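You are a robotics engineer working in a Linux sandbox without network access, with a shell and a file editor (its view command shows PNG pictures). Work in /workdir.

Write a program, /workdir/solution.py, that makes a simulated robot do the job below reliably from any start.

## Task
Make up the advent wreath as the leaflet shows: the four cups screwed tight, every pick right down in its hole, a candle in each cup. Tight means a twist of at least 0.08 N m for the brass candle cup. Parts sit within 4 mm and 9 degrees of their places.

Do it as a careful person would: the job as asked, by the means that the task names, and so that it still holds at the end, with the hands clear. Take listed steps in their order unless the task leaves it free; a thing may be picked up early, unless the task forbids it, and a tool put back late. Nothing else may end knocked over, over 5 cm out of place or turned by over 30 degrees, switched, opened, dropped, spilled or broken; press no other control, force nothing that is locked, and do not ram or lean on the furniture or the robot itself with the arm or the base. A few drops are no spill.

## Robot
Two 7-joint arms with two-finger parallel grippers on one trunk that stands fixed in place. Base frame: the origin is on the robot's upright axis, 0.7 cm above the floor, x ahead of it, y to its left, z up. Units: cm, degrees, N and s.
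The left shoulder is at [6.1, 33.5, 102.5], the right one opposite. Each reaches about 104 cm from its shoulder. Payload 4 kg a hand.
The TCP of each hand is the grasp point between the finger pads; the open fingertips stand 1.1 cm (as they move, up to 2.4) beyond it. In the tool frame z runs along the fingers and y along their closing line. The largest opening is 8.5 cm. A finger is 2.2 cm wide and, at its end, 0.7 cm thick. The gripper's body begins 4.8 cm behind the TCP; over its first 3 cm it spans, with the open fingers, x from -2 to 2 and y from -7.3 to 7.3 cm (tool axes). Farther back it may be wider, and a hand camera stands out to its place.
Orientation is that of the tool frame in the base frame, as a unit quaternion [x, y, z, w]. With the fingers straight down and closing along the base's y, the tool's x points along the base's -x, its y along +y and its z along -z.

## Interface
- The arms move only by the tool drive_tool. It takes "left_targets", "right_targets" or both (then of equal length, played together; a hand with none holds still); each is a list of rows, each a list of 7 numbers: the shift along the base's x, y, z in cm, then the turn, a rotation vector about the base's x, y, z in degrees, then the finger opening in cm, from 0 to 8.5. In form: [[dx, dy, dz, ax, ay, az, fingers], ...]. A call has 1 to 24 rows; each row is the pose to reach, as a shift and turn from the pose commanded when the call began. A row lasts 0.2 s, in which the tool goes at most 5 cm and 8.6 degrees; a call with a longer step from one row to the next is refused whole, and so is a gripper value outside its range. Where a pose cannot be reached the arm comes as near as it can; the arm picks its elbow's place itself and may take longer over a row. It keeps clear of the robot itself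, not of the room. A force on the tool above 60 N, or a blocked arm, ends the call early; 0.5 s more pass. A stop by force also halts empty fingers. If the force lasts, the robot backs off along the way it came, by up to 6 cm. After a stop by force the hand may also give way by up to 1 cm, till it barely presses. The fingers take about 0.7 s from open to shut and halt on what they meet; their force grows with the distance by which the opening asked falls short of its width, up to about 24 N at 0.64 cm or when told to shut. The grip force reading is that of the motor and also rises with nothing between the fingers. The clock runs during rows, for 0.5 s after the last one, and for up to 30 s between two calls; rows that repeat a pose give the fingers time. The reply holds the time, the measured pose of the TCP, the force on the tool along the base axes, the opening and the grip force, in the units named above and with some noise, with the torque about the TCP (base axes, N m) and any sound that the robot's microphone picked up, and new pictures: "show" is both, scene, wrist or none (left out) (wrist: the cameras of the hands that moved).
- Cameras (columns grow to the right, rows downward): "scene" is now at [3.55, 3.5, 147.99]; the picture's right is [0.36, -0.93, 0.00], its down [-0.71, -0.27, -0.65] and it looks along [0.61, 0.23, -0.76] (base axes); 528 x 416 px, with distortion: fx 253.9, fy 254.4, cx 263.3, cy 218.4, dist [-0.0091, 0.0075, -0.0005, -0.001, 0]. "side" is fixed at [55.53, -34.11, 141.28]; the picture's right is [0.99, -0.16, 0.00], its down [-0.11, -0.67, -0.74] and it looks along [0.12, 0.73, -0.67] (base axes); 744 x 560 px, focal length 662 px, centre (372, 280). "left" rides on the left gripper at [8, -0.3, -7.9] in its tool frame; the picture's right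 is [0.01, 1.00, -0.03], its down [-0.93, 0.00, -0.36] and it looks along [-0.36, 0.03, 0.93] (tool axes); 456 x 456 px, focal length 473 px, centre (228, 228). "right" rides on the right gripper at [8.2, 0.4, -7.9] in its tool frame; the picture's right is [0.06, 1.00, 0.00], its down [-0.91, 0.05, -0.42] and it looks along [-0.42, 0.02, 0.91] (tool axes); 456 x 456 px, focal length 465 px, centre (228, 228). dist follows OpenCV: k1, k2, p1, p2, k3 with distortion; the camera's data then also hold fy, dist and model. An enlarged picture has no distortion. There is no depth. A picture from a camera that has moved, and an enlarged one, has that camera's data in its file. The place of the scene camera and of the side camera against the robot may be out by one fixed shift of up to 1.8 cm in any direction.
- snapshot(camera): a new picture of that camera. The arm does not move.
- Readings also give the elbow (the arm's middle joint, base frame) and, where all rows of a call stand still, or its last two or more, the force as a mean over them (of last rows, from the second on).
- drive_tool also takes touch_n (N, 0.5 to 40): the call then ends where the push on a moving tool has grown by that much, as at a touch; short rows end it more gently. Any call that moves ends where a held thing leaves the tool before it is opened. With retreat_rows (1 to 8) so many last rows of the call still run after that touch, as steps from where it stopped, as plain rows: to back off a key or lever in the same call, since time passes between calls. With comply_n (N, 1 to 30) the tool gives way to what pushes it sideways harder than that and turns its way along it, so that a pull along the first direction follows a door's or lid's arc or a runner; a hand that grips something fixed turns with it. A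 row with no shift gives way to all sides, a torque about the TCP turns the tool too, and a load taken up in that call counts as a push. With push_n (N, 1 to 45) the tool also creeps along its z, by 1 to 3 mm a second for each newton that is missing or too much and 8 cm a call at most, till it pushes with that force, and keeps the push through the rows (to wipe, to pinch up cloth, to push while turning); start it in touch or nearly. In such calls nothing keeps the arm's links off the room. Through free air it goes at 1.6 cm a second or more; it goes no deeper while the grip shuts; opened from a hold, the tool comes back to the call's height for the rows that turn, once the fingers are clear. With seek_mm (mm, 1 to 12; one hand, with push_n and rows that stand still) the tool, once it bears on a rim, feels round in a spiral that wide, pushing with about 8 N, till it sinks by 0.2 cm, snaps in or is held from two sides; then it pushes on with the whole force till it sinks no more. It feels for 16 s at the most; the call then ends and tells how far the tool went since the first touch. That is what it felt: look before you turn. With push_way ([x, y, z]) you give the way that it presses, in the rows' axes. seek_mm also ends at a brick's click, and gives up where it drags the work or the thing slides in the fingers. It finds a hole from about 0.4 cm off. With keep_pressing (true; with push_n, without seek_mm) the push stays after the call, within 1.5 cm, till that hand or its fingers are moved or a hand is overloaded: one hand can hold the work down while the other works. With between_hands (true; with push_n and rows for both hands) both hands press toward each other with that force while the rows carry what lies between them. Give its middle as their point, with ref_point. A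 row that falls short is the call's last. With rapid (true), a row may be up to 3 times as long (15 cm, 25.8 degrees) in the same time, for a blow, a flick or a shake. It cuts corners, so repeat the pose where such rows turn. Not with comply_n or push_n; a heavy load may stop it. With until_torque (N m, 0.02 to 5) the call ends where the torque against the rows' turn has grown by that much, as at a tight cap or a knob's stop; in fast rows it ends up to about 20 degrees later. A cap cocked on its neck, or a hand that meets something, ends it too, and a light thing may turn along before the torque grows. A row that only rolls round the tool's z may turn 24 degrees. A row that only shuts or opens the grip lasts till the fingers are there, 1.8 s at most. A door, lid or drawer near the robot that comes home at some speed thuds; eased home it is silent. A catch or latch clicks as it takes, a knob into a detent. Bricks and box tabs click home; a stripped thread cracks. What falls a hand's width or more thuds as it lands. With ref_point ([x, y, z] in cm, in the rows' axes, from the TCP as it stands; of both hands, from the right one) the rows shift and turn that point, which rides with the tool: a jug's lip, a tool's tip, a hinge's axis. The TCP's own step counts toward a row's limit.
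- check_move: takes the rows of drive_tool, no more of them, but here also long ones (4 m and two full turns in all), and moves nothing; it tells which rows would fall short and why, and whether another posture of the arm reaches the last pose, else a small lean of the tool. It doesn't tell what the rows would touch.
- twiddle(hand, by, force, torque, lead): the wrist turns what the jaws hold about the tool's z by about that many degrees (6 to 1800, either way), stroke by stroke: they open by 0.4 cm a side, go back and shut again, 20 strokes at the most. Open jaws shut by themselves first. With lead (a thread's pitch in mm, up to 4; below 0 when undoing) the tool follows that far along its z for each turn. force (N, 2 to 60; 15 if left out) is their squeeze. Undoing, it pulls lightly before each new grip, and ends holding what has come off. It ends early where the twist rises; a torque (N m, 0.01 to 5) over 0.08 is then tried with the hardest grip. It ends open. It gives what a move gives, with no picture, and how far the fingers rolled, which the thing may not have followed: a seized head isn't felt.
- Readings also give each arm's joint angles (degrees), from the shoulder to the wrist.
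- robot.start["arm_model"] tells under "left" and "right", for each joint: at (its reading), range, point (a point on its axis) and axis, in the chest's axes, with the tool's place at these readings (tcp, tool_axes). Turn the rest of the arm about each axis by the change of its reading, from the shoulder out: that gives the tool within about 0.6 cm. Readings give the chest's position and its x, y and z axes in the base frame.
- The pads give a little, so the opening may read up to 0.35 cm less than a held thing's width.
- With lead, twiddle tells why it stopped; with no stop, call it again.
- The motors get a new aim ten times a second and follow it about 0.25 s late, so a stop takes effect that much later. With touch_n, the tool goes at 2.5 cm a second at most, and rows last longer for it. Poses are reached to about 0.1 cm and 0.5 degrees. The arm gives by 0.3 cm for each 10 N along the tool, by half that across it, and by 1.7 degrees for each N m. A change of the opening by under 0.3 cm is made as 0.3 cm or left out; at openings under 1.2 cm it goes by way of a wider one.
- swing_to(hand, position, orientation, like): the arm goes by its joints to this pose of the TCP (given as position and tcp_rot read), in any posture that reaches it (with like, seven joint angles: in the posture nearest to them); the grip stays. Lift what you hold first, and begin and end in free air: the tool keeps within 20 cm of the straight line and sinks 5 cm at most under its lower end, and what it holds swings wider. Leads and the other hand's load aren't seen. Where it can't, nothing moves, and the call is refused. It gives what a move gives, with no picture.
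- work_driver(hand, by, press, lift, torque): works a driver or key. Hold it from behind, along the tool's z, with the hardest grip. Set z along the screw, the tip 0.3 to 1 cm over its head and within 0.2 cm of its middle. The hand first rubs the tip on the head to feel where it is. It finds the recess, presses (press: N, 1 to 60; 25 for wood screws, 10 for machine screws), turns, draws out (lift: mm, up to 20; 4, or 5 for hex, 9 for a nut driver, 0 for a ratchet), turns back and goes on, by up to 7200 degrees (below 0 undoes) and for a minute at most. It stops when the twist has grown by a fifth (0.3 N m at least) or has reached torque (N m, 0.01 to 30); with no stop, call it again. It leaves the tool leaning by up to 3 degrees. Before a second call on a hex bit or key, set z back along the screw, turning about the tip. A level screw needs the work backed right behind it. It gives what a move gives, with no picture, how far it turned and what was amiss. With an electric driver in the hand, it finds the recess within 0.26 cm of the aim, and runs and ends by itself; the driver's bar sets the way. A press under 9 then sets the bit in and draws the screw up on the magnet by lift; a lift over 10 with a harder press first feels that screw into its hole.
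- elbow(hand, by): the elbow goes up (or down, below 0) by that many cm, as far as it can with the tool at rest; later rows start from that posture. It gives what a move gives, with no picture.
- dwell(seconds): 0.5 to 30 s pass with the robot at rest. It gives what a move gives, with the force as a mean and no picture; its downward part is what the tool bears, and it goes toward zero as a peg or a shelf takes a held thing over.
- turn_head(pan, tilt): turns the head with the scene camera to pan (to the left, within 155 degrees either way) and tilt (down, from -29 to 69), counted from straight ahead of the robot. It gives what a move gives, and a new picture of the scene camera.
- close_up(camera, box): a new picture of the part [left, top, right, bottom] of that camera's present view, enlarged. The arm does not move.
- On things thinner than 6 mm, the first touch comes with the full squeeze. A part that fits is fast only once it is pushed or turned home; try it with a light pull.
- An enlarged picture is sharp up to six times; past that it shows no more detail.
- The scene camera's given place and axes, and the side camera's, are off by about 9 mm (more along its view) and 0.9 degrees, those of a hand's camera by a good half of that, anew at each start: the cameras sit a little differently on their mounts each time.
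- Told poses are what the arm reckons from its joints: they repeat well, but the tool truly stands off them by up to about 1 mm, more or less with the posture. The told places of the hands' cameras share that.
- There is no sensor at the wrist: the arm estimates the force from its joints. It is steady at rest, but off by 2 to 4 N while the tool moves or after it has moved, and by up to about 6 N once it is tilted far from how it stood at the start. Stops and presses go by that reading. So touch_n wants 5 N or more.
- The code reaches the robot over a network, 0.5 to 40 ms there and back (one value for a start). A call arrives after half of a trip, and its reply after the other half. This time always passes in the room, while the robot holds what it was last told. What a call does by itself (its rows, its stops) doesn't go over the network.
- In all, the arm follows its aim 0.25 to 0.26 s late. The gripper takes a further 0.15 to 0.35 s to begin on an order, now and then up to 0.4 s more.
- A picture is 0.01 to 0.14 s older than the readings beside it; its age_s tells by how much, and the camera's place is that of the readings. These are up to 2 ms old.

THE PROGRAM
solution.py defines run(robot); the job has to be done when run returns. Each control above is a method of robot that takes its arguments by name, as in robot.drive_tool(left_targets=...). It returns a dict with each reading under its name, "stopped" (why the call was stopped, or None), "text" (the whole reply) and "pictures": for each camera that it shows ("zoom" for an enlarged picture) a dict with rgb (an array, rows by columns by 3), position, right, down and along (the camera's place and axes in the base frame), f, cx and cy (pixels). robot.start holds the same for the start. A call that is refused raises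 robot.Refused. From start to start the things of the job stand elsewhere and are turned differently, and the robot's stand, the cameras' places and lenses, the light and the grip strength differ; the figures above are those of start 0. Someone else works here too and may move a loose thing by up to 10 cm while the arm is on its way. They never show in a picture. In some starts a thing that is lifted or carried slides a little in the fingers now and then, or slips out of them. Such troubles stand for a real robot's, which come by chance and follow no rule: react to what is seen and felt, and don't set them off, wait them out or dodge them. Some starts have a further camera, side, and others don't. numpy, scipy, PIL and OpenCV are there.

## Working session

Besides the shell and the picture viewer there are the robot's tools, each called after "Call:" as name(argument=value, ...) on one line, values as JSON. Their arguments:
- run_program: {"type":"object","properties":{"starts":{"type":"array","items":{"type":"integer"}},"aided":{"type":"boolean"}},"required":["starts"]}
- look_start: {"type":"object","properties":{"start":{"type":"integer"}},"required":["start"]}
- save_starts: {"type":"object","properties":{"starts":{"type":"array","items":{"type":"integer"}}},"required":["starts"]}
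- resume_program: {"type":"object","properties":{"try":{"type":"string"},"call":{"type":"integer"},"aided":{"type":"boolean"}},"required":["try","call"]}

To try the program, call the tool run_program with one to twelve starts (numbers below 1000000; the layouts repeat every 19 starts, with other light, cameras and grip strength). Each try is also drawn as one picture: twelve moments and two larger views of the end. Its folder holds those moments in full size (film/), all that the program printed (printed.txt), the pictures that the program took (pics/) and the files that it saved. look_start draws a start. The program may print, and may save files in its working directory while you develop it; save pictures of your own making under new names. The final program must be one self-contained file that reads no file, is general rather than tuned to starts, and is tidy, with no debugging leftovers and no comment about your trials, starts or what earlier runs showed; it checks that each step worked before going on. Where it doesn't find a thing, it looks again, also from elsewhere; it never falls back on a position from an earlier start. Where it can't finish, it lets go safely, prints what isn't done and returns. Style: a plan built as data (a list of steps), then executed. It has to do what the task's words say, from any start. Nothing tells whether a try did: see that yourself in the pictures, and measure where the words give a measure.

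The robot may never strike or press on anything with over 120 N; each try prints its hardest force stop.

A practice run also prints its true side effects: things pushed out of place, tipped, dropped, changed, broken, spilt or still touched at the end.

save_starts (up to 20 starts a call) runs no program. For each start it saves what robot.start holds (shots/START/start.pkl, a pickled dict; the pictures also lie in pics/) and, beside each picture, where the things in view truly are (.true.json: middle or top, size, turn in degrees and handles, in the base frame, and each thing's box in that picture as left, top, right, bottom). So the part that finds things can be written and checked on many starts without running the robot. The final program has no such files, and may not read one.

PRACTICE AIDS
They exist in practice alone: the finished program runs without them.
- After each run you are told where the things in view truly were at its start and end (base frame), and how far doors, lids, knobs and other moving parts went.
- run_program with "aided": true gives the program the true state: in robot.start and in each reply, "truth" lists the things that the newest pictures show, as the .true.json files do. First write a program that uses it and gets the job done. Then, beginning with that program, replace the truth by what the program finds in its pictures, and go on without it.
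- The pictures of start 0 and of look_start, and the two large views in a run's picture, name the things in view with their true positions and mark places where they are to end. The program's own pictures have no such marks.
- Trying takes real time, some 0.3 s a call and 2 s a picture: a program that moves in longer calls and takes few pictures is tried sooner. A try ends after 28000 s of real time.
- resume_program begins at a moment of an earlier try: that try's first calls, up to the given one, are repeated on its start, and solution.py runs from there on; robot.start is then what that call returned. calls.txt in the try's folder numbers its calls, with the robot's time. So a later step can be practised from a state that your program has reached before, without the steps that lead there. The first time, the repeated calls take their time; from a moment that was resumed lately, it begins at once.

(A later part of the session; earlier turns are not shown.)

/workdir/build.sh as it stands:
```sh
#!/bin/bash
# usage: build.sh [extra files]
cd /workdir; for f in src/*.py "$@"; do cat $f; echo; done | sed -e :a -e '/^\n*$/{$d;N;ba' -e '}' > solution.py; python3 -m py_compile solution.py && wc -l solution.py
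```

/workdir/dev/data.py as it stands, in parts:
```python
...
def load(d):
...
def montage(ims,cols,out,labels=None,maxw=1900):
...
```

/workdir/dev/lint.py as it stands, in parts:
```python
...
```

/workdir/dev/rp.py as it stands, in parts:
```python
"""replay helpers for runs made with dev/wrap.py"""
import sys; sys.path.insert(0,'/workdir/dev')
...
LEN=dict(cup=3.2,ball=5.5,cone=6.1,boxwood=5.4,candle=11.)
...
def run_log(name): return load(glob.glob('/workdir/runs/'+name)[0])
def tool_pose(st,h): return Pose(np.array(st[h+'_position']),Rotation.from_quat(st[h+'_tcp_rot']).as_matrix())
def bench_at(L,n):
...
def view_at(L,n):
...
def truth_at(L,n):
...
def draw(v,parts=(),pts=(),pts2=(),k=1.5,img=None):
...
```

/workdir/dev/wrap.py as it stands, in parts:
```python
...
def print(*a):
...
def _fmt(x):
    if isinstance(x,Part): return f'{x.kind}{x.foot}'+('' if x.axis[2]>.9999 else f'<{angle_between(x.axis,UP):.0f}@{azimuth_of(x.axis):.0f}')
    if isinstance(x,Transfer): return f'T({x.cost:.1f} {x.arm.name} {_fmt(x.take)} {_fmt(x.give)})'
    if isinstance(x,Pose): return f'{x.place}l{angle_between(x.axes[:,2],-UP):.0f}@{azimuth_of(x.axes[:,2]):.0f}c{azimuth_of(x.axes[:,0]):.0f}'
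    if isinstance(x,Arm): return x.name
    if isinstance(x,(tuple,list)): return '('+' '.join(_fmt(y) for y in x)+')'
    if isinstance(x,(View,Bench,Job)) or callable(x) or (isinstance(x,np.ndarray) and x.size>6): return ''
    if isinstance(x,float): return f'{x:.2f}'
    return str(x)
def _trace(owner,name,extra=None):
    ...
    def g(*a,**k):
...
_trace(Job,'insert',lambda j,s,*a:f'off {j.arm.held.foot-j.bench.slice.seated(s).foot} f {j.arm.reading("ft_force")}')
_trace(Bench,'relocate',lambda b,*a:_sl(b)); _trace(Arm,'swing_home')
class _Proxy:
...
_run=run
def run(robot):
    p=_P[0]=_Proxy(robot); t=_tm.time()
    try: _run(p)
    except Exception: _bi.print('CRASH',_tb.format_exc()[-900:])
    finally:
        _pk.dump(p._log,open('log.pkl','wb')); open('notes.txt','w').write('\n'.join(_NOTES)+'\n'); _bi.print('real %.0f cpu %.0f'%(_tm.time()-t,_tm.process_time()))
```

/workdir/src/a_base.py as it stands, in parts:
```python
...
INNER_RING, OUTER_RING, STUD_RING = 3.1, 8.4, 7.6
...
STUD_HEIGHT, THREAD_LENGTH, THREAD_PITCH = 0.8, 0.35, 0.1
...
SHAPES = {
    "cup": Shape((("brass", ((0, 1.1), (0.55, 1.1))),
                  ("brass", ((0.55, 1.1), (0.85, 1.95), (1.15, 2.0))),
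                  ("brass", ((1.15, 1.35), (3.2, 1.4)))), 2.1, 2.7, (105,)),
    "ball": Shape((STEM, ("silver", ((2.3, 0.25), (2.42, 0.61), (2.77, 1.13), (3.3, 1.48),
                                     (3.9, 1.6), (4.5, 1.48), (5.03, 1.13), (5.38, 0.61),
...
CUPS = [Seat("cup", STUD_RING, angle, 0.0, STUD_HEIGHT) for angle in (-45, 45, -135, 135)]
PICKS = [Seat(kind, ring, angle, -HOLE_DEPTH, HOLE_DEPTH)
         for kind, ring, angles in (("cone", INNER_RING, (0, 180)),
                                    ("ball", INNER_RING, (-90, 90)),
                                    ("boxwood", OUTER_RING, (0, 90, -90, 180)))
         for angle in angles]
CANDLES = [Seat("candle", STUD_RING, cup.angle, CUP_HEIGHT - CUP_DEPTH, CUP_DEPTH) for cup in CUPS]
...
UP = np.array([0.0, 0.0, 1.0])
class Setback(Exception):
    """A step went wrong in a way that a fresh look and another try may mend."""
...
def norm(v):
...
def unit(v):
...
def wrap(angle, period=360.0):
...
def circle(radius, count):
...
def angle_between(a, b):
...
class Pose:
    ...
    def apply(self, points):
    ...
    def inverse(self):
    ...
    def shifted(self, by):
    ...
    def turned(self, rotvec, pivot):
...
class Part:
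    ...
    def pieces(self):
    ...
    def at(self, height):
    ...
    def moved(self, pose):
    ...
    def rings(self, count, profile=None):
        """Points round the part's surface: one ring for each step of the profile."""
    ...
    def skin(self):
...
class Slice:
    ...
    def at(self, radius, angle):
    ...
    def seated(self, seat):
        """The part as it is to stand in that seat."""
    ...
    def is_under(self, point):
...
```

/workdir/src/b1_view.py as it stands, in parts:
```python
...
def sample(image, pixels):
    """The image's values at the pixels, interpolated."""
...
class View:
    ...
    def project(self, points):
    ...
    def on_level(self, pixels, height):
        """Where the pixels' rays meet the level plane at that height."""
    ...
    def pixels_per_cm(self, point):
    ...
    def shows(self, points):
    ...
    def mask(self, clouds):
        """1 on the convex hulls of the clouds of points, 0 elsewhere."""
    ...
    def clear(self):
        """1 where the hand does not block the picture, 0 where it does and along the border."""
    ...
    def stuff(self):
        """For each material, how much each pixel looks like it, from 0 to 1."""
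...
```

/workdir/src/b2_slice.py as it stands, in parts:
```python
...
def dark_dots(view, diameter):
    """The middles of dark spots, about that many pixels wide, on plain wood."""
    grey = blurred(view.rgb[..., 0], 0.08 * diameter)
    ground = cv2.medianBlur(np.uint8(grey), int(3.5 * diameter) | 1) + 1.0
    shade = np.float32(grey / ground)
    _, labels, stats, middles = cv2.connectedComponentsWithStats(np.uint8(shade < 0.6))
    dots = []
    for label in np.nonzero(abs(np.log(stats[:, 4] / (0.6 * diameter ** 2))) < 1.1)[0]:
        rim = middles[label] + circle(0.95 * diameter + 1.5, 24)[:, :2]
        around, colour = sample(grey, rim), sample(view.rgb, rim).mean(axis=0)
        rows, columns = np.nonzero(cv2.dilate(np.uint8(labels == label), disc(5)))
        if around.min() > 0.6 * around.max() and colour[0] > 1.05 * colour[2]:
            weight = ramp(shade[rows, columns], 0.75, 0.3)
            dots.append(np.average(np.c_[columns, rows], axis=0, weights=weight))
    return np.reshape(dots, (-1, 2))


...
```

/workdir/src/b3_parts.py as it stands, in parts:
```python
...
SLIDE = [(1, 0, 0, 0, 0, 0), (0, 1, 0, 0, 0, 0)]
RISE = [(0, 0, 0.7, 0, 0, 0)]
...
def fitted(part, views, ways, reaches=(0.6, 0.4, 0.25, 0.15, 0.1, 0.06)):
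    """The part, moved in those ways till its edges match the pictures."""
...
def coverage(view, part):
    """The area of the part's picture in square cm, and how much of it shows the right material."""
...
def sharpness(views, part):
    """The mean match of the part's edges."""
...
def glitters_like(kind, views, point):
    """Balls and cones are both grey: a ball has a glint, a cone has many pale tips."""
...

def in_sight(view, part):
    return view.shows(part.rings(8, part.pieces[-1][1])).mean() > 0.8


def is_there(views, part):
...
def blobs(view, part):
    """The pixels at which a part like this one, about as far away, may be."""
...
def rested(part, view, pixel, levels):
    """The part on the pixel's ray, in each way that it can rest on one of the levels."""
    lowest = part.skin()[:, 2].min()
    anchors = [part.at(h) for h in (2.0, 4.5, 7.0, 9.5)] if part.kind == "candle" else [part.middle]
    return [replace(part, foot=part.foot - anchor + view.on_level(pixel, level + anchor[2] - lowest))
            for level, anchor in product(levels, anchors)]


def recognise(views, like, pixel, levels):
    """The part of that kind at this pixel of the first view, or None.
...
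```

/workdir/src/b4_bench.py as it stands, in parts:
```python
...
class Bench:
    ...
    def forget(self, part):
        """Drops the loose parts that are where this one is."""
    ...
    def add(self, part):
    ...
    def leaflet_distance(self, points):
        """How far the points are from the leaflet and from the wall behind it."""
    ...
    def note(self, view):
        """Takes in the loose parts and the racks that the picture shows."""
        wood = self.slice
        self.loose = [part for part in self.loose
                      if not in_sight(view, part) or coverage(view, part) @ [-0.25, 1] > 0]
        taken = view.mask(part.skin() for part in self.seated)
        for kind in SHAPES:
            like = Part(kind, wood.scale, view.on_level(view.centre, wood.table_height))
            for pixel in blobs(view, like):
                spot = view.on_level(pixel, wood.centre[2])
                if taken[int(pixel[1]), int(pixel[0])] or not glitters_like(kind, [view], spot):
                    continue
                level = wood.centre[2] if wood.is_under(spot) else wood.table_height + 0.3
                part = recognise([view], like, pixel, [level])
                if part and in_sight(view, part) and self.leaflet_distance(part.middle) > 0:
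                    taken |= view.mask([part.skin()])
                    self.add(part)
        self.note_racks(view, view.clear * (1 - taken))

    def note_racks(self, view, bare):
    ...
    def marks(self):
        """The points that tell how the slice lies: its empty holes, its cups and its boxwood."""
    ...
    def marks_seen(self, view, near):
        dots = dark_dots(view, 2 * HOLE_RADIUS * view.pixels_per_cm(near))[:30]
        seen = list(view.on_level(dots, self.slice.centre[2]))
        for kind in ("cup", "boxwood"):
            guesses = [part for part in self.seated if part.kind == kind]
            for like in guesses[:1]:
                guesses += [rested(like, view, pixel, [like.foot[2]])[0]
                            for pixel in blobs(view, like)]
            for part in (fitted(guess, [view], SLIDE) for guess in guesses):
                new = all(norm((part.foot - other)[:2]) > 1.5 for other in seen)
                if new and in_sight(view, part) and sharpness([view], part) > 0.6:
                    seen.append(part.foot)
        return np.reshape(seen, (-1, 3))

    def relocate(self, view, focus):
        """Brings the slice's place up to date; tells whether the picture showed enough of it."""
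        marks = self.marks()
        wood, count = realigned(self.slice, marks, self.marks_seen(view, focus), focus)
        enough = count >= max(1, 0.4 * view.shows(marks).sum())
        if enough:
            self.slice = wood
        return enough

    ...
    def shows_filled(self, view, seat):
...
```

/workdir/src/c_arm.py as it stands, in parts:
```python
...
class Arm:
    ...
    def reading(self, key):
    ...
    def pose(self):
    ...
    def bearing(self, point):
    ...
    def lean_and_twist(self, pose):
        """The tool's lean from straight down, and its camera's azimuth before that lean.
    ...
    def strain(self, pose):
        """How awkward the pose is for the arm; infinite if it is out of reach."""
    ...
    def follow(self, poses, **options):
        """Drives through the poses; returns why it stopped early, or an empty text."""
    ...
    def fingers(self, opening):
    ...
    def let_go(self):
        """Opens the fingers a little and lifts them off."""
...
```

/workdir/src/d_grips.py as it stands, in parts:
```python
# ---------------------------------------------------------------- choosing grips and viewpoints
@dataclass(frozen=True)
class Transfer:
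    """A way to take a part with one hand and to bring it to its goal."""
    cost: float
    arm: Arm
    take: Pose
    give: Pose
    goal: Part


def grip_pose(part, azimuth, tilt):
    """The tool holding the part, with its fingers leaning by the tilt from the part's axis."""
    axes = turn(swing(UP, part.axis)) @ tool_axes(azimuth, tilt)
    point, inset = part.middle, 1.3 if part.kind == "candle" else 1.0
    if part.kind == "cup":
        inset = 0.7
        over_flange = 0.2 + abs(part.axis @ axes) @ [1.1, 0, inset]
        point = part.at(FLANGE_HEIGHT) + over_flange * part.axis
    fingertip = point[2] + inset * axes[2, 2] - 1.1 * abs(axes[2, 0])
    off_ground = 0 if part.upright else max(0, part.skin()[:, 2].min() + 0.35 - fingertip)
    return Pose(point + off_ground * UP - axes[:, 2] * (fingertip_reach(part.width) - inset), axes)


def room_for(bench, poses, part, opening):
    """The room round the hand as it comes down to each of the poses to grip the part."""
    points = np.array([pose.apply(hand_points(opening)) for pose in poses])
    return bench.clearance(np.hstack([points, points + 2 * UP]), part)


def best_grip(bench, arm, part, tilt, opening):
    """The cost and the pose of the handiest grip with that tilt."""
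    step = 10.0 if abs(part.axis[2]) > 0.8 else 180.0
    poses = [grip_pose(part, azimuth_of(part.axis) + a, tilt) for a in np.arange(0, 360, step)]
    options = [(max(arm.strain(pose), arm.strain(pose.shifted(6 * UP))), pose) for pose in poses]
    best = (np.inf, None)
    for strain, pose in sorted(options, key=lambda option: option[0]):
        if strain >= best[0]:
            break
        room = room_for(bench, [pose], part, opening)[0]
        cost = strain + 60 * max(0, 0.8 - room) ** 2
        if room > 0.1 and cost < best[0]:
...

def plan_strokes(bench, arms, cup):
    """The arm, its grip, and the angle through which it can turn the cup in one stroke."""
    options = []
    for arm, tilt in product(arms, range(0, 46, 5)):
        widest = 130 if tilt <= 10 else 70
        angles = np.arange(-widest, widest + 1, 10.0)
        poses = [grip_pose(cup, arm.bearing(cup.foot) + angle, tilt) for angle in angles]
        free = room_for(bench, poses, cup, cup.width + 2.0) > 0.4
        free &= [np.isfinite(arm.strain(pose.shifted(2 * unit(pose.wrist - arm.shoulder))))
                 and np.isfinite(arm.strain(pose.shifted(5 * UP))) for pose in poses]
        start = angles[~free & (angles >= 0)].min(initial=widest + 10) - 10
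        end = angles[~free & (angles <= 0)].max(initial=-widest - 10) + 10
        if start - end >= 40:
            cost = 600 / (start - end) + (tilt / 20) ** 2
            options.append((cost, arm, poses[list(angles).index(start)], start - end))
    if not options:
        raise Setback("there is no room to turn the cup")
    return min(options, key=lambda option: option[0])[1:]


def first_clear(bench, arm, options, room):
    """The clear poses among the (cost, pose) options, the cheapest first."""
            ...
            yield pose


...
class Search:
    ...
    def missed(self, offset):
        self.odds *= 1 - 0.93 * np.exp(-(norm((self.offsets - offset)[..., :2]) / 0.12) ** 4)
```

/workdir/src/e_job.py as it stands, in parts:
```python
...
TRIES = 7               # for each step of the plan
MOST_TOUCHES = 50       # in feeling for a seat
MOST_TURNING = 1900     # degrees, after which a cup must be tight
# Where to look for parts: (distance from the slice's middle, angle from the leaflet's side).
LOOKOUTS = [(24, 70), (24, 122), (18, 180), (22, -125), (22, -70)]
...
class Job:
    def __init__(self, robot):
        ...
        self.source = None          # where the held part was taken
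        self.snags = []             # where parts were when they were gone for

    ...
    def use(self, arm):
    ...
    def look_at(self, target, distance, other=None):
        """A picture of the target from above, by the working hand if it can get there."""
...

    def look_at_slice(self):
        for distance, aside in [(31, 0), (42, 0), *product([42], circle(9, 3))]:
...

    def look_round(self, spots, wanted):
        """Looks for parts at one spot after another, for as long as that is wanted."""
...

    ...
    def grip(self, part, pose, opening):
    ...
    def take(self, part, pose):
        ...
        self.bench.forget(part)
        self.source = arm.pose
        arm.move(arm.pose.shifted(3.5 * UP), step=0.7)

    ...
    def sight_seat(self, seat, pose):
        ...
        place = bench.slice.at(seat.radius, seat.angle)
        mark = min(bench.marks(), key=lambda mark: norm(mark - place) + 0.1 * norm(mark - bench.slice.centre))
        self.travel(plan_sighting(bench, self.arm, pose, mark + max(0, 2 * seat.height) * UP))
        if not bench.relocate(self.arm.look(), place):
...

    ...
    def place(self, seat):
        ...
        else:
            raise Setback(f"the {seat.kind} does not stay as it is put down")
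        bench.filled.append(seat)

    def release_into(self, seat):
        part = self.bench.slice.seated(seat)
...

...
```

View /workdir/v/a.png

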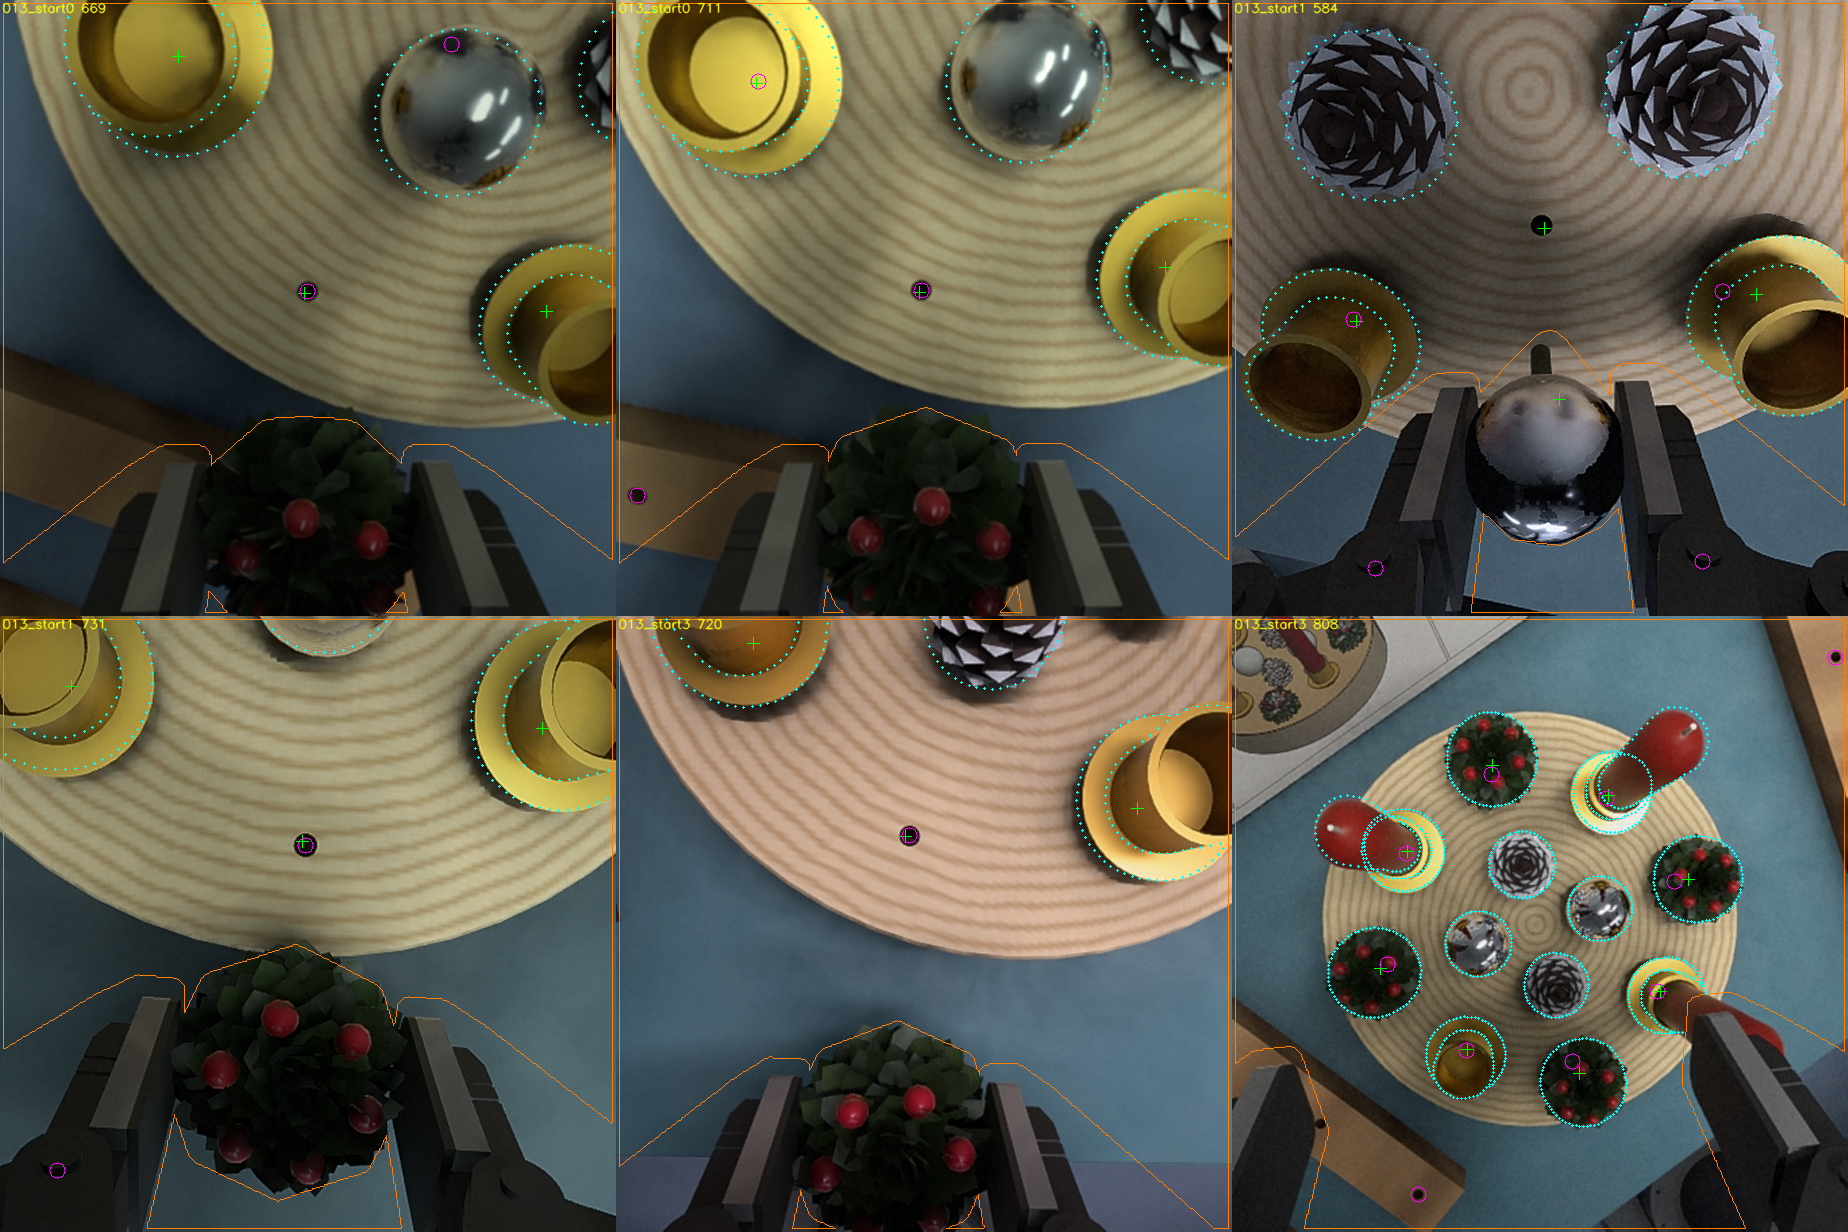

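```bash
cd /workdir/dev && cat > t1.py <<'E'
from rp import *
ims=[];labs=[]
L=run_log('013_start1'); v=view_at(L,584); b=bench_at(L,584)
fs=[fitted(p,[v],SLIDE) for p in b.seated if p.kind=='cup']
ims.append(draw(v,fs,img=v.stuff['brass'],k=1.1)); print(v.wood,[round(sharpness([v],p),2) for p in fs],[round(sharpness([v],p),2) for p in b.seated])
p=v.project(b.slice.at(INNER_RING,-90)); d=.54*v.pixels_per_cm(b.slice.centre); rim=p+circle(.95*d+1.5,24)[:,:2]; print(sample(v.rgb,rim).mean(0),sample(v.rgb,rim)[:,0])
L=run_log('013_start3'); v=view_at(L,808); b=bench_at(L,808); p=fitted(b.slice.seated(CANDLES[2]),[v],SLIDE)
ims.append(draw(v,[p],img=v.stuff['wax'],k=1.1)); print(v.wood,coverage(v,p),sharpness([v],p),p.foot-b.slice.seated(CANDLES[2]).foot)
ims.append(draw(v,img=v.stuff['brass'],k=1.1))
montage(ims,3,'/workdir/v/a.png',labs)
L=run_log('013_start0')
for n in [503,504,505,506,507]+list(range(509,569,6))+[566,568]:
    T=truth_at(L,n); P=tool_pose(L[n]['state'],'left'); c=[t for t in T if t[0]=='cone' and norm(t[1]-P.place)<4]
    print(n,P.place,[(P.inverse().apply(t[1]),t[2]) for t in c],L[n]['state']['left_width'])
E
python3 t1.py
```

```text
[186. 165. 144.] [np.float64(1.18), np.float64(0.0), np.float64(1.29), np.float64(0.0)] [np.float64(1.18), np.float64(0.0), np.float64(1.07), np.float64(0.0), np.float64(1.12), np.float64(1.1)]
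[81.54 73.62 63.62] [ 98  88  77  82  80  75  71  70  70  66  65  70  68  64  75  81  77  80  87  99 107 111 107  89]
[204. 181. 139.] [2.89 0.11] 0.7680782651144444 [0.16 0.16 0.  ]
503 [60.12 37.34 78.7 ] [(array([-0.12, -0.06,  2.1 ]), 0)] 4.36
504 [60.12 37.35 78.71] [(array([-0.22, -0.05,  2.11]), 0)] 2.76
505 [60.16 37.39 82.21] [(array([-0.16, -0.01,  2.01]), 0)] 2.76
506 [65.4  24.05 83.91] [(array([-0.19, -0.03,  2.11]), 0)] 2.76
507 [65.4  24.05 83.91] [(array([-0.19, -0.03,  2.11]), 0)] 2.76
509 [68.95 23.04 83.38] [(array([-0.21,  0.01,  2.08]), 0)] 2.76
515 [68.8  22.92 83.12] [(array([-0.2 , -0.03,  2.02]), 1)] 2.76
521 [69.02 22.92 83.14] [(array([-0.21, -0.02,  2.04]), 1)] 2.76
527 [68.58 23.04 83.16] [(array([-0.17, -0.04,  2.06]), 1)] 2.76
533 [69.14 22.84 83.09] [(array([-0.23,  0.  ,  1.99]), 1)] 2.76
539 [68.48 23.26 83.11] [(array([-0.15, -0.03,  2.01]), 0)] 2.76
545 [68.63 23.36 83.15] [(array([-0.19,  0.01,  2.05]), 1)] 2.72
551 [68.94 22.64 83.13] [(array([-0.21,  0.  ,  2.03]), 0)] 2.72
557 [68.47 23.52 83.05] [(array([-0.24,  0.01,  2.05]), 0)] 2.72
563 [69.   22.61 83.08] [(array([-0.2 , -0.05,  1.98]), 0)] 2.72
566 [68.42 23.45 82.76] [(array([-0.21, -0.  ,  2.06]), 1)] 2.72
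568 [68.96 22.9  80.89] [(array([-0.18,  0.06,  1.99]), 0)] 2.72
```

View /workdir/v/a.png

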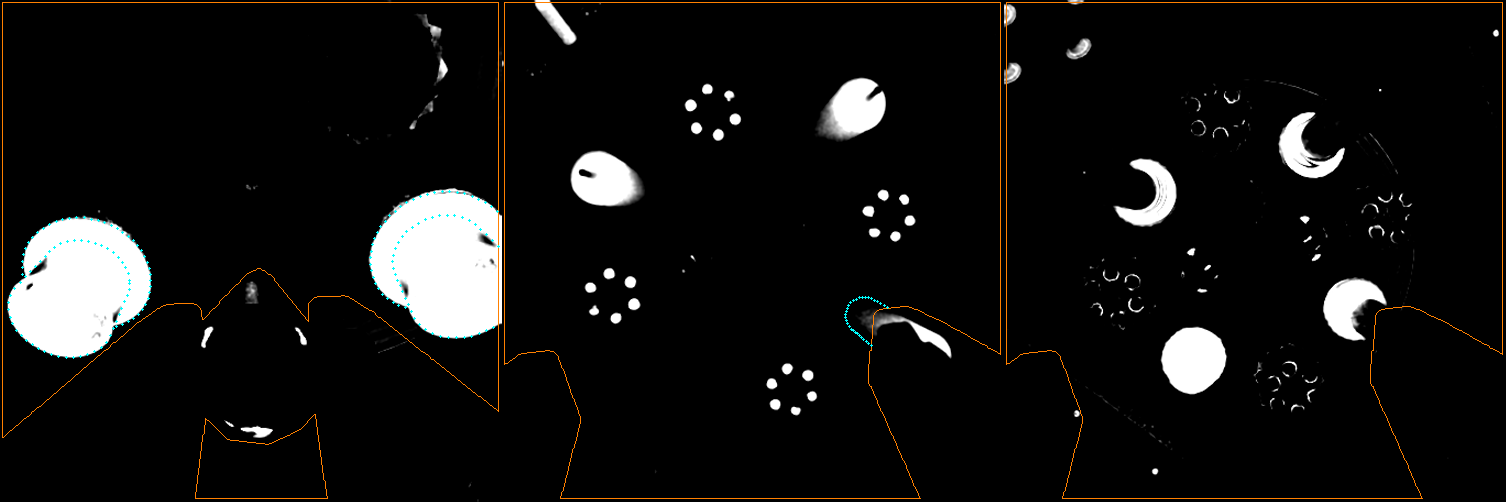

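```bash
cd /workdir/dev && cat > ti.py <<'E'
from rp import *
for d in sorted(glob.glob('/workdir/runs/'+sys.argv[1])):
    L=load(d); cur=[]; least=int(sys.argv[2]) if len(sys.argv)>2 else 4; counts=[]
    for n,l in enumerate(L+[dict(stack=[],args={})]):
        if 'insert' in l['stack']:
            if 'touch_n' in l['args'] and l['mark']['load']: cur.append(n)
        elif cur:
            m=L[cur[0]]['mark']; h=m['arm']; load_=Part(*m['load']); b=bench_at(L,cur[0]); f0=load_.moved(tool_pose(L[cur[0]]['state'],h)).foot
            seat=min((s for s in CUPS+PICKS+CANDLES if s.kind==load_.kind),key=lambda s:norm((b.slice.seated(s).foot-f0)[:2])); g=b.slice.seated(seat)
            counts.append(f'{load_.kind[:3]}{len(cur)}')
            if len(cur)>=least:
                P=tool_pose(L[cur[0]-1]['state'],h); T=[t for t in truth_at(L,cur[0]-1) if t[0]==load_.kind and norm(t[1]-P.place)<5]
                print(d[-11:],cur[0],seat,'tilt %.0f'%angle_between(P.axes[:,2],-UP),'in-hand err',[(t[1]-load_.moved(P).at(LEN[load_.kind]/2),t[2]) for t in T])
                print('   ',' '.join('(%.2f %.2f %.2f)'%tuple(load_.moved(tool_pose(L[k]['state'],h)).foot-g.foot-UP*seat.depth*g.scale) for k in (cur if len(cur)<=16 else cur[:12]+cur[-4:])))
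            cur=[]
    print(d[-11:],' '.join(counts))
E
python3 ti.py '013*'
```

```text
/013_start0 510 the cone at 0 degrees tilt 0 in-hand err [(array([-0.13,  0.15, -0.04]), 0)]
    (0.11 0.03 0.00) (-0.09 -0.03 0.00) (-0.00 0.09 0.00) (-0.01 -0.06 -0.04) (0.10 -0.21 0.00) (-0.13 0.11 -0.01) (0.16 -0.06 -0.07) (0.03 0.29 0.00) (-0.08 -0.24 -0.03) (-0.22 0.03 -0.01) (0.06 0.12 -0.03) (-0.14 0.24 -0.03) (-0.25 0.00 -0.04) (0.15 -0.46 -0.04) (-0.41 0.44 -0.02) (0.09 -0.09 -1.89)
/013_start0 644 the boxwood at 0 degrees tilt 5 in-hand err [(array([-0.03,  0.08, -0.06]), 0)]
    (-0.03 0.04 -0.11) (0.17 -0.10 0.07) (-0.01 -0.11 0.06) (0.11 -0.00 0.07) (-0.23 -0.03 0.06) (-0.12 0.05 -1.79)
/013_start0 750 the boxwood at 180 degrees tilt 5 in-hand err [(array([-0.  ,  0.09, -0.13]), 3)]
    (-0.00 -0.04 0.15) (0.11 0.06 0.18) (-0.11 0.13 0.19) (-0.13 -0.07 -1.71)
/013_start0 cup3 cup1 cup1 cup2 con30 con1 bal1 bal3 box6 box1 box1 box4 can1 can1 can1 can1
/013_start1 608 the ball at -90 degrees tilt 0 in-hand err [(array([0.09, 0.16, 0.26]), 5)]
    (-0.03 0.01 -0.17) (0.22 0.07 -0.17) (0.02 -0.15 -0.18) (0.04 0.13 -0.17) (-0.09 0.02 -0.16) (0.05 -0.07 -0.19) (-0.13 -0.12 -0.19) (-0.24 -0.04 -0.18) (0.14 -0.04 -0.17) (-0.12 0.16 -0.18) (0.12 0.16 -0.19) (0.30 -0.09 -0.17) (0.27 0.34 -0.17) (-0.61 -0.21 -0.18) (-0.31 0.04 -0.17) (0.06 -0.31 -1.10)
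/013_start1 cup1 cup3 cup1 cup3 con1 con1 bal24 bal3 box2 box1
/013_start3 cup1 cup1 cup1 cup1 con1 con1 bal1 bal1 box1 box1 box1 box2 can1 can1 can1 can1
```

```bash
cd /workdir && awk '$1>=408 && $1<=443' runs/013_start1/notes.txt | cut -c1-170; awk '$1>=806 && $1<=835' runs/013_start3/notes.txt | cut -c1-170; cd dev; cat > t1.py <<'E'
from rp import *
L=run_log('013_start1')
for n in (410,412,413,414): print(n,[t[1] for t in truth_at(L,n) if t[0]=='cup'])
L=run_log('013_start3'); vs=[view_at(L,n) for n in (816,818)]; b=bench_at(L,816); p=b.slice.seated(CANDLES[2])
f=fitted(p,vs,SLIDE+RISE); print(f.foot-p.foot,[coverage(v,f) for v in vs],sharpness(vs,f),blobs(vs[0],p))
montage([draw(v,[f],k=1) for v in vs]+[draw(v,[f],k=1,img=v.stuff['wax']) for v in vs],4,'/workdir/v/a.png')
v=vs[1]
for h in (2.5,4,6,8,9.5): q=p.at(h)+unit((v.pose.place-p.foot)*[1,1,0]); t=sample(v.tones,v.project(q[None])); print(h,t,t[0,0]-t[0,1],t[0,2]-t[0,1])
E
python3 t1.py
```

```text
 408  937.0 relocate (  [74.59 17.21 78.32]) -> True slice [74.55 17.25 78.32] -65.6 1.005 calls 0 cpu 0.2
 408  937.0 tighten ( the cup at -135 degrees) -> None  calls 67 cpu 0.7
 412  942.9 inspect ( cup[53.84 23.97 73.6 ]) -> cup[53.69 24.15 73.25]  calls 4 cpu 1.4
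 414  947.2 take ( cup[53.69 24.15 73.25] [53.4  24.2  77.12]l10@-10c-10) FAILED
 414  947.2 place ( the cup at 135 degrees) FAILED
 414  947.2 PRINT place: the cup has been moved
 419  956.5 relocate (  [74.55 17.25 78.32]) -> True slice [74.55 17.28 78.32] -65.6 1.005 calls 0 cpu 0.2
 421  960.0 recover () -> None  calls 7 cpu 1.7
 425  966.3 inspect ( cup[56.1  17.92 73.6 ]) -> cup[56.14 18.02 73.32]  calls 4 cpu 0.9
 430  976.7 take ( cup[56.14 18.02 73.32] [55.87 18.12 77.18]l10@-20c-20) -> None left w 1.02 calls 5 cpu 0.1
 432  978.8 relocate (  [77.24 24.43 78.32]) -> True slice [74.47 17.24 78.32] -65.5 1.005 calls 0 cpu 0.2
 439  990.5 insert ( the cup at 135 degrees ) -> None off [-0.08  0.06  0.37] f [-0.4  2.2  1.8] calls 7 cpu 0.0
 443  995.2 relocate (  [74.47 17.24 78.32]) -> True slice [74.55 17.27 78.32] -65.4 1.005 calls 0 cpu 0.2
 443  995.2 place ( the cup at 135 degrees) -> None  calls 22 cpu 1.9
 443  995.2 plan_strokes ( (left right) cup[77.22 24.43 78.68]) -> (left [76.96 23.93 82.62]l20@63c63 140.00)  calls 0 cpu 0.2
 808 1680.8 relocate (  [66.44 12.42 78.56]) -> True slice [66.41 12.53 78.56] -9.6 1.068 calls 0 cpu 0.4
 808 1680.8 place ( the candle at -135 degrees) FAILED
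 808 1680.8 PRINT place: the candle at -135 degrees does not look right
 811 1687.2 relocate (  [66.41 12.53 78.56]) -> True slice [66.41 12.52 78.56] -9.6 1.068 calls 0 cpu 0.4
 813 1689.4 recover () -> None  calls 5 cpu 1.5
 818 1701.3 inspect ( candle[57.52  5.46 73.51]) FAILED
 818 1701.3 place ( the candle at -135 degrees) FAILED
 818 1701.3 PRINT place: the candle is no longer where it was
 821 1710.2 relocate (  [66.41 12.52 78.56]) -> True slice [66.43 12.45 78.56] -9.5 1.068 calls 0 cpu 0.4
 823 1712.9 recover () -> None  calls 5 cpu 1.2
 828 1721.8 inspect ( candle[59.85  7.62 79.96]) -> candle[59.84  7.72 79.8 ]  calls 4 cpu 1.0
 828 1721.8 place ( the candle at -135 degrees) -> None  calls 5 cpu 1.1
 832 1728.9 inspect ( candle[73.58 45.48 73.51]) -> candle[73.46 45.5  73.83]  calls 4 cpu 1.0
410 [array([53.7, 24.1, 75. ]), array([81.7, 14.7, 80.1]), array([67.4, 19.9, 80. ])]
412 [array([53.7, 24.1, 75. ]), array([81.7, 14.7, 80.1]), array([67.4, 19.9, 80. ])]
413 [array([55.9, 18.7, 75. ]), array([81.7, 14.7, 80.1]), array([67.4, 19.9, 80. ])]
414 [array([55.9, 18.7, 75. ]), array([81.7, 14.7, 80.1]), array([67.4, 19.9, 80. ])]
[ 0.06 -0.2   0.11] [array([7.27, 6.17]), array([15.58, 13.39])] 1.5482632860327137 [[228. 134.]]
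2.5 [[-1.08 -1.62 -1.74]] 0.5383433 -0.12183404
4 [[-0.98 -1.64 -1.65]] 0.66309017 -0.0044356585
6 [[-0.96 -1.75 -1.67]] 0.78461134 0.07916498
8 [[-0.97 -1.98 -1.77]] 1.0126138 0.20888901
9.5 [[-0.81 -1.87 -1.62]] 1.0589565 0.2451334
```

View /workdir/v/a.png

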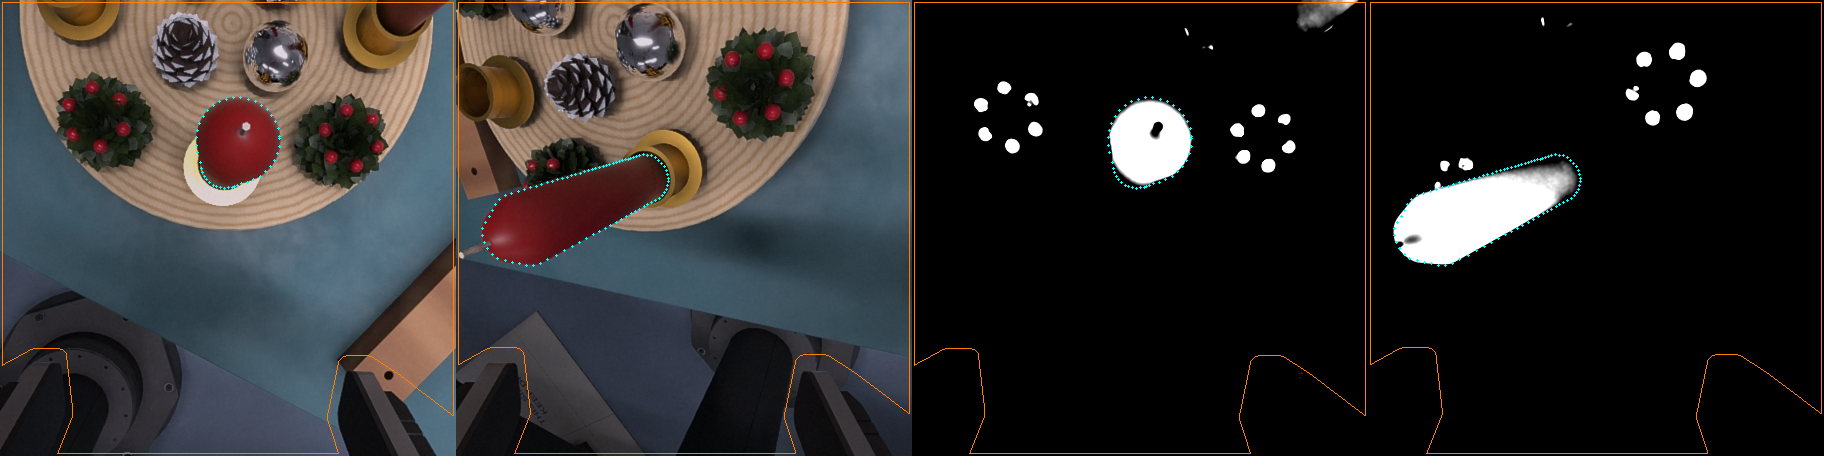

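```bash
cd /workdir && cat > dev/ed.py <<'E'
def sub(f,a,b,count=1):
    p='/workdir/'+(f if '/' in f else 'src/'+f); s=open(p).read()
    assert s.count(a)>=1,(f,a[:70]); assert count!=1 or s.count(a)==1,('many',f,a[:70]); open(p,'w').write(s.replace(a,b))
def between(f,a,z,b):
    p='/workdir/'+(f if '/' in f else 'src/'+f); s=open(p).read(); i=s.index(a); j=s.index(z,i+1) if z else len(s); open(p,'w').write(s[:i]+b+s[j:])
E
cd dev && python3 - <<'E'
from ed import *
sub('b2_slice.py','''        if around.min() > 0.6 * around.max() and colour[0] > 1.05 * colour[2]:
''','''        across = around[:12] * around[12:]
        plain = around.min() > 0.35 * around.max() and across.min() > 0.5 * across.max()
        if plain and colour[0] > 1.05 * colour[2] and view.clear[rows, columns].all():
''')
between('b4_bench.py','        taken = view.mask(part.skin() for part in self.seated)','        self.note_racks(','''        known = self.seated + [part for part in self.loose if is_there([view], part)]
        taken = view.mask(part.skin() for part in known)
        for kind in SHAPES:
            like = Part(kind, wood.scale, view.on_level(view.centre, wood.table_height))
            for pixel in blobs(view, like):
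                spot = view.on_level(pixel, wood.centre[2])
                if taken[int(pixel[1]), int(pixel[0])] or not glitters_like(kind, [view], spot):
                    continue
                astray = wood.is_under(view.on_level(pixel, spot[2] + norm(like.middle - like.foot)))
                level = wood.centre[2] if astray or wood.is_under(spot) else wood.table_height + 0.3
                part = recognise([view], like, pixel, [level])
                if part and in_sight(view, part) and self.leaflet_distance(part.middle) > 0:
                    taken |= view.mask([part.skin()])
                    self.add(part)
''')
between('b4_bench.py','        for kind in ("cup", "boxwood"):','    def relocate','''        for kind in ("cup", "boxwood"):
            guesses = [part for part in self.seated if part.kind == kind]
            for like in guesses[:1]:
                guesses += [rested(like, view, pixel, [like.foot[2]])[0]
                            for pixel in blobs(view, like)]
            for part in (fitted(guess, [view], SLIDE) for guess in guesses):
                new = all(norm((part.foot - other)[:2]) > 1.5 for other in seen)
                if new and in_sight(view, part, 0.4) and sharpness([view], part) > 0.6:
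                    seen.append(part.foot)
        return np.reshape(seen, (-1, 3))

''')
sub('b4_bench.py','count >= max(1, 0.4 * view.shows(marks).sum())','count >= max(1, 0.5 * view.shows(marks).sum() - 1)')
sub('b3_parts.py','''def in_sight(view, part):
    return view.shows(part.rings(8, part.pieces[-1][1])).mean() > 0.8''','''def in_sight(view, part, share=0.8):
    return view.shows(part.rings(8, part.pieces[-1][1])).mean() > share''')
sub('b3_parts.py','''    return [replace(part, foot=part.foot - anchor + view.on_level(pixel, level + anchor[2] - lowest))
            for level, anchor in product(levels, anchors)]''','''    shifts = [view.on_level(pixel, level + anchor[2] - lowest) - anchor
              for level, anchor in product(levels, anchors)]
    return [replace(part, foot=part.foot + shift) for shift in shifts]''')
between('d_grips.py','def plan_strokes','def first_clear','''@dataclass
class Strokes:
    """Turns a cup clockwise about its own axis, whichever way the fingers lean."""
    arm: Arm
    cup: Part
    start: Pose
    sweep: float            # of one stroke
    turned: float = 0.0     # since the cup was set on its stud
    angle: float = 0.0      # within the present stroke

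    def pose(self, angle, lift=0.0):
        sunk = min(THREAD_PITCH * self.turned / 360, THREAD_LENGTH)
        return self.start.turned(-angle * UP, self.cup.foot).shifted((lift - sunk) * UP)

    def arc(self, end, lift=0.0):
        pace = 120 / max(15, angle_between(self.start.axes[:, 2], -UP))
        count = int(np.ceil(abs(end - self.angle) / pace))
        return [self.pose(angle, lift) for angle in np.linspace(self.angle, end, count + 1)]

    def turn_to(self, end, **options):
        arm = self.arm
        arm.follow(self.arc(end) + [self.pose(end)], **options)
        now = arm.lean_and_twist(self.start)[1] - arm.lean_and_twist(arm.aim)[1]
        self.turned, self.angle = self.turned + max(now - self.angle, 1), now
        if arm.width < 0.75 * self.cup.width:
            raise Setback("the fingers have slipped off the cup")

    def regrip(self):
        self.arm.fingers(self.cup.width + 2.0)
        self.arm.follow(self.arc(0, lift=0.4) + 2 * [self.pose(0)])
        self.arm.fingers(0)
        self.angle = 0.0

    def stands_fast(self):
        """Twists on in small steps, and tells whether the cup withstands that.

        A tight cup pries the jaws apart with its facets, which takes about 0.2 N m,
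        or else it resists with so much that the noisy torque reading is sure to show it."""
        arm, narrowest, twists = self.arm, self.arm.width, []
        for angle in self.angle + np.arange(5, PROOF_ANGLE + 1, 5):
            self.turn_to(angle)
            narrowest = min(narrowest, arm.width)
            twists.append(arm.reading("wrist_torque")[2])
            if arm.width > narrowest + 0.06 or twists[-1] > 0.5:
                return True
        return False

    def run_down(self):
        while self.turned < MOST_TURNING:
            nearly_down = self.turned > LEAST_TURNING
            if self.sweep - self.angle < (PROOF_ANGLE if nearly_down else 15):
                self.regrip()
            if nearly_down and self.stands_fast():
                return
            self.turn_to(self.sweep, until_torque=0.2 if nearly_down else 0.35)
        raise Setback("the cup does not get tight")


def plan_strokes(bench, arms, cup):
    """The strokes with the widest sweep and the least lean that there is room for."""
    options = []
    for arm, tilt in product(arms, range(0, 46, 5)):
        widest = 130 if tilt <= 10 else 70
        angles = np.arange(-widest, widest + 1, 10.0)
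        poses = [grip_pose(cup, arm.bearing(cup.foot) + angle, tilt) for angle in angles]
        free = room_for(bench, poses, cup, cup.width + 2.0) > 0.4
        free &= [np.isfinite(arm.strain(pose.shifted(2 * unit(pose.wrist - arm.shoulder))))
                 and np.isfinite(arm.strain(pose.shifted(5 * UP))) for pose in poses]
        start = angles[~free & (angles >= 0)].min(initial=widest + 10) - 10
        end = angles[~free & (angles <= 0)].max(initial=-widest - 10) + 10
        if start - end > PROOF_ANGLE:
            cost = 600 / (start - end) + (tilt / 20) ** 2
            options.append((cost, Strokes(arm, cup, poses[list(angles).index(start)], start - end)))
    if not options:
        raise Setback("there is no room to turn the cup")
    return min(options, key=lambda option: option[0])[1]


''')
sub('d_grips.py','1 - 0.93 * np.exp(-(norm((self.offsets - offset)[..., :2]) / 0.12) ** 4)','1 - 0.9 * np.exp(-(norm((self.offsets - offset)[..., :2]) / 0.11) ** 3)')
sub('e_job.py','MOST_TURNING = 1900     # degrees, after which a cup must be tight\n','')
sub('e_job.py','MOST_TOUCHES = 50 ','MOST_TOUCHES = 80 ')
sub('d_grips.py','''# ---------------------------------------------------------------- choosing grips and viewpoints
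''','''# ---------------------------------------------------------------- grips, strokes and viewpoints
LEAST_TURNING, MOST_TURNING = 720, 2200     # a cup gets tight somewhere between these
PROOF_ANGLE = 45                            # one and a half of its facets


''')
between('e_job.py','    def release_into','def run(','''    def looks_right(self, seat):
        """Whether a look from above, or else one from aside, shows the part in its seat."""
        return any(self.bench.shows_filled(self.look_at_slice(seat.radius * out, seat.angle), seat)
                   for out in (0.5, 1.0))

    def release_into(self, seat):
        part = self.bench.slice.seated(seat)
        self.bench.add(part)
        self.arm.let_go()
        if not self.looks_right(seat):
            raise Setback(f"{seat} does not look right")
        self.bench.forget(part)

    def tighten(self, seat):
        if seat not in self.bench.filled:
            self.place(seat)
        cup = self.bench.slice.seated(replace(seat, height=THREAD_LENGTH))
        strokes = replace(plan_strokes(self.bench, self.arms, cup), turned=self.turned)
        self.use(strokes.arm)
        self.grip(cup, strokes.pose(0), cup.width + 2.0)
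        try:
            strokes.run_down()
        finally:
            self.turned = min(strokes.turned, LEAST_TURNING + 1)
            self.arm.let_go()
            if not self.looks_right(seat):
                self.bench.filled.remove(seat)
        if seat not in self.bench.filled:
            raise Setback(f"{seat} has come off its stud")

    def check_wreath(self):
        view = self.look_at_slice()
        for seat in PICKS + CANDLES:
            if seat in self.bench.filled and not self.bench.shows_filled(view, seat):
                if not self.looks_right(seat):
                    self.bench.filled.remove(seat)
                    self.bench.add(self.bench.slice.seated(seat))
        for seat in PICKS + CANDLES:
            if seat not in self.bench.filled:
                self.place(seat)


''')
sub('e_job.py','''        bench.filled.append(seat)
''','''        bench.filled.append(seat)
        self.turned = 0.0
''')
sub('e_job.py','''        self.snags = []  ''','''        self.turned = 0.0           # how far the cup that was set on last has been turned
        self.snags = []  ''')
between('e_job.py','    def look_at_slice','    def look_round','''    def look_at_slice(self, radius=0.0, angle=0.0):
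        """A picture of the slice round that point of it; its place is brought up to date."""
        for distance, aside in [(34, 0), (42, 0), *product([42], circle(9, 3))]:
            view = self.look_at(self.bench.slice.at(radius, angle) + aside, distance)
            if self.bench.relocate(view, self.bench.slice.centre):
                return view
        raise Setback("the slice is out of sight")

''')
sub('e_job.py','''        mark = min(bench.marks(), key=lambda mark: norm(mark - place) + 0.1 * norm(mark - bench.slice.centre))
''','''        marks = bench.marks()
        mark = marks[np.argmin(norm(marks - place) + 0.1 * norm(marks - bench.slice.centre))]
''')
sub('dev/wrap.py',"    if isinstance(x,Arm): return x.name\n","    if isinstance(x,Arm): return x.name\n    if isinstance(x,Strokes): return f'S({x.arm.name} {_fmt(x.start)} sweep {x.sweep:.0f} turned {x.turned:.0f})'\n")
sub('dev/wrap.py',"_trace(Arm,'swing_home')","_trace(Arm,'swing_home'); _trace(Strokes,'run_down',lambda s:f'{s.arm.reading(\"wrist_torque\")[2]}')")
E
cd .. && ./build.sh dev/wrap.py && python3 dev/lint.py
```

```text
1688 solution.py
undefined set()
unused ['run']
long [788, 1077]
```

```bash
cd /workdir/dev && python3 - <<'E'
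from ed import *
between('e_job.py','    def tighten','def run(','''    def tighten(self, seat):
        self.make_sure([seat])
        cup = self.bench.slice.seated(replace(seat, height=THREAD_LENGTH))
        strokes = replace(plan_strokes(self.bench, self.arms, cup), turned=self.turned)
        self.use(strokes.arm)
        self.grip(cup, strokes.pose(0), cup.width + 2.0)
        try:
            strokes.run_down()
        finally:
            self.turned = min(strokes.turned, LEAST_TURNING)
        self.arm.let_go()
        if not self.looks_right(seat):
            raise Setback(f"{seat} has come off its stud")

    def make_sure(self, seats):
        """Places anew each of these parts that a fresh look does not show in its seat."""
        bench, view = self.bench, self.look_at_slice()
        for seat in [seat for seat in seats if seat in bench.filled]:
            if not (bench.shows_filled(view, seat) or self.looks_right(seat)):
                bench.filled.remove(seat)
                bench.add(bench.slice.seated(seat))
        for seat in seats:
            if seat not in bench.filled:
                self.place(seat)

    def check_wreath(self):
        self.make_sure(PICKS + CANDLES)


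''')
sub('e_job.py','''        bench.filled.append(seat)
        self.turned = 0.0
''','''        bench.filled.append(seat)
''')
sub('e_job.py','''        self.source = arm.pose
''','''        self.source, self.turned = arm.pose, 0.0
''')
sub('e_job.py','how far the cup that was set on last has been turned','how far the cup that was taken last has been screwed on')
sub('d_grips.py','self.turned > LEAST_TURNING','self.turned >= LEAST_TURNING')
E
cd .. && ./build.sh dev/wrap.py && python3 dev/lint.py
```

```text
1687 solution.py
undefined set()
unused ['run']
long [788, 1077]
```

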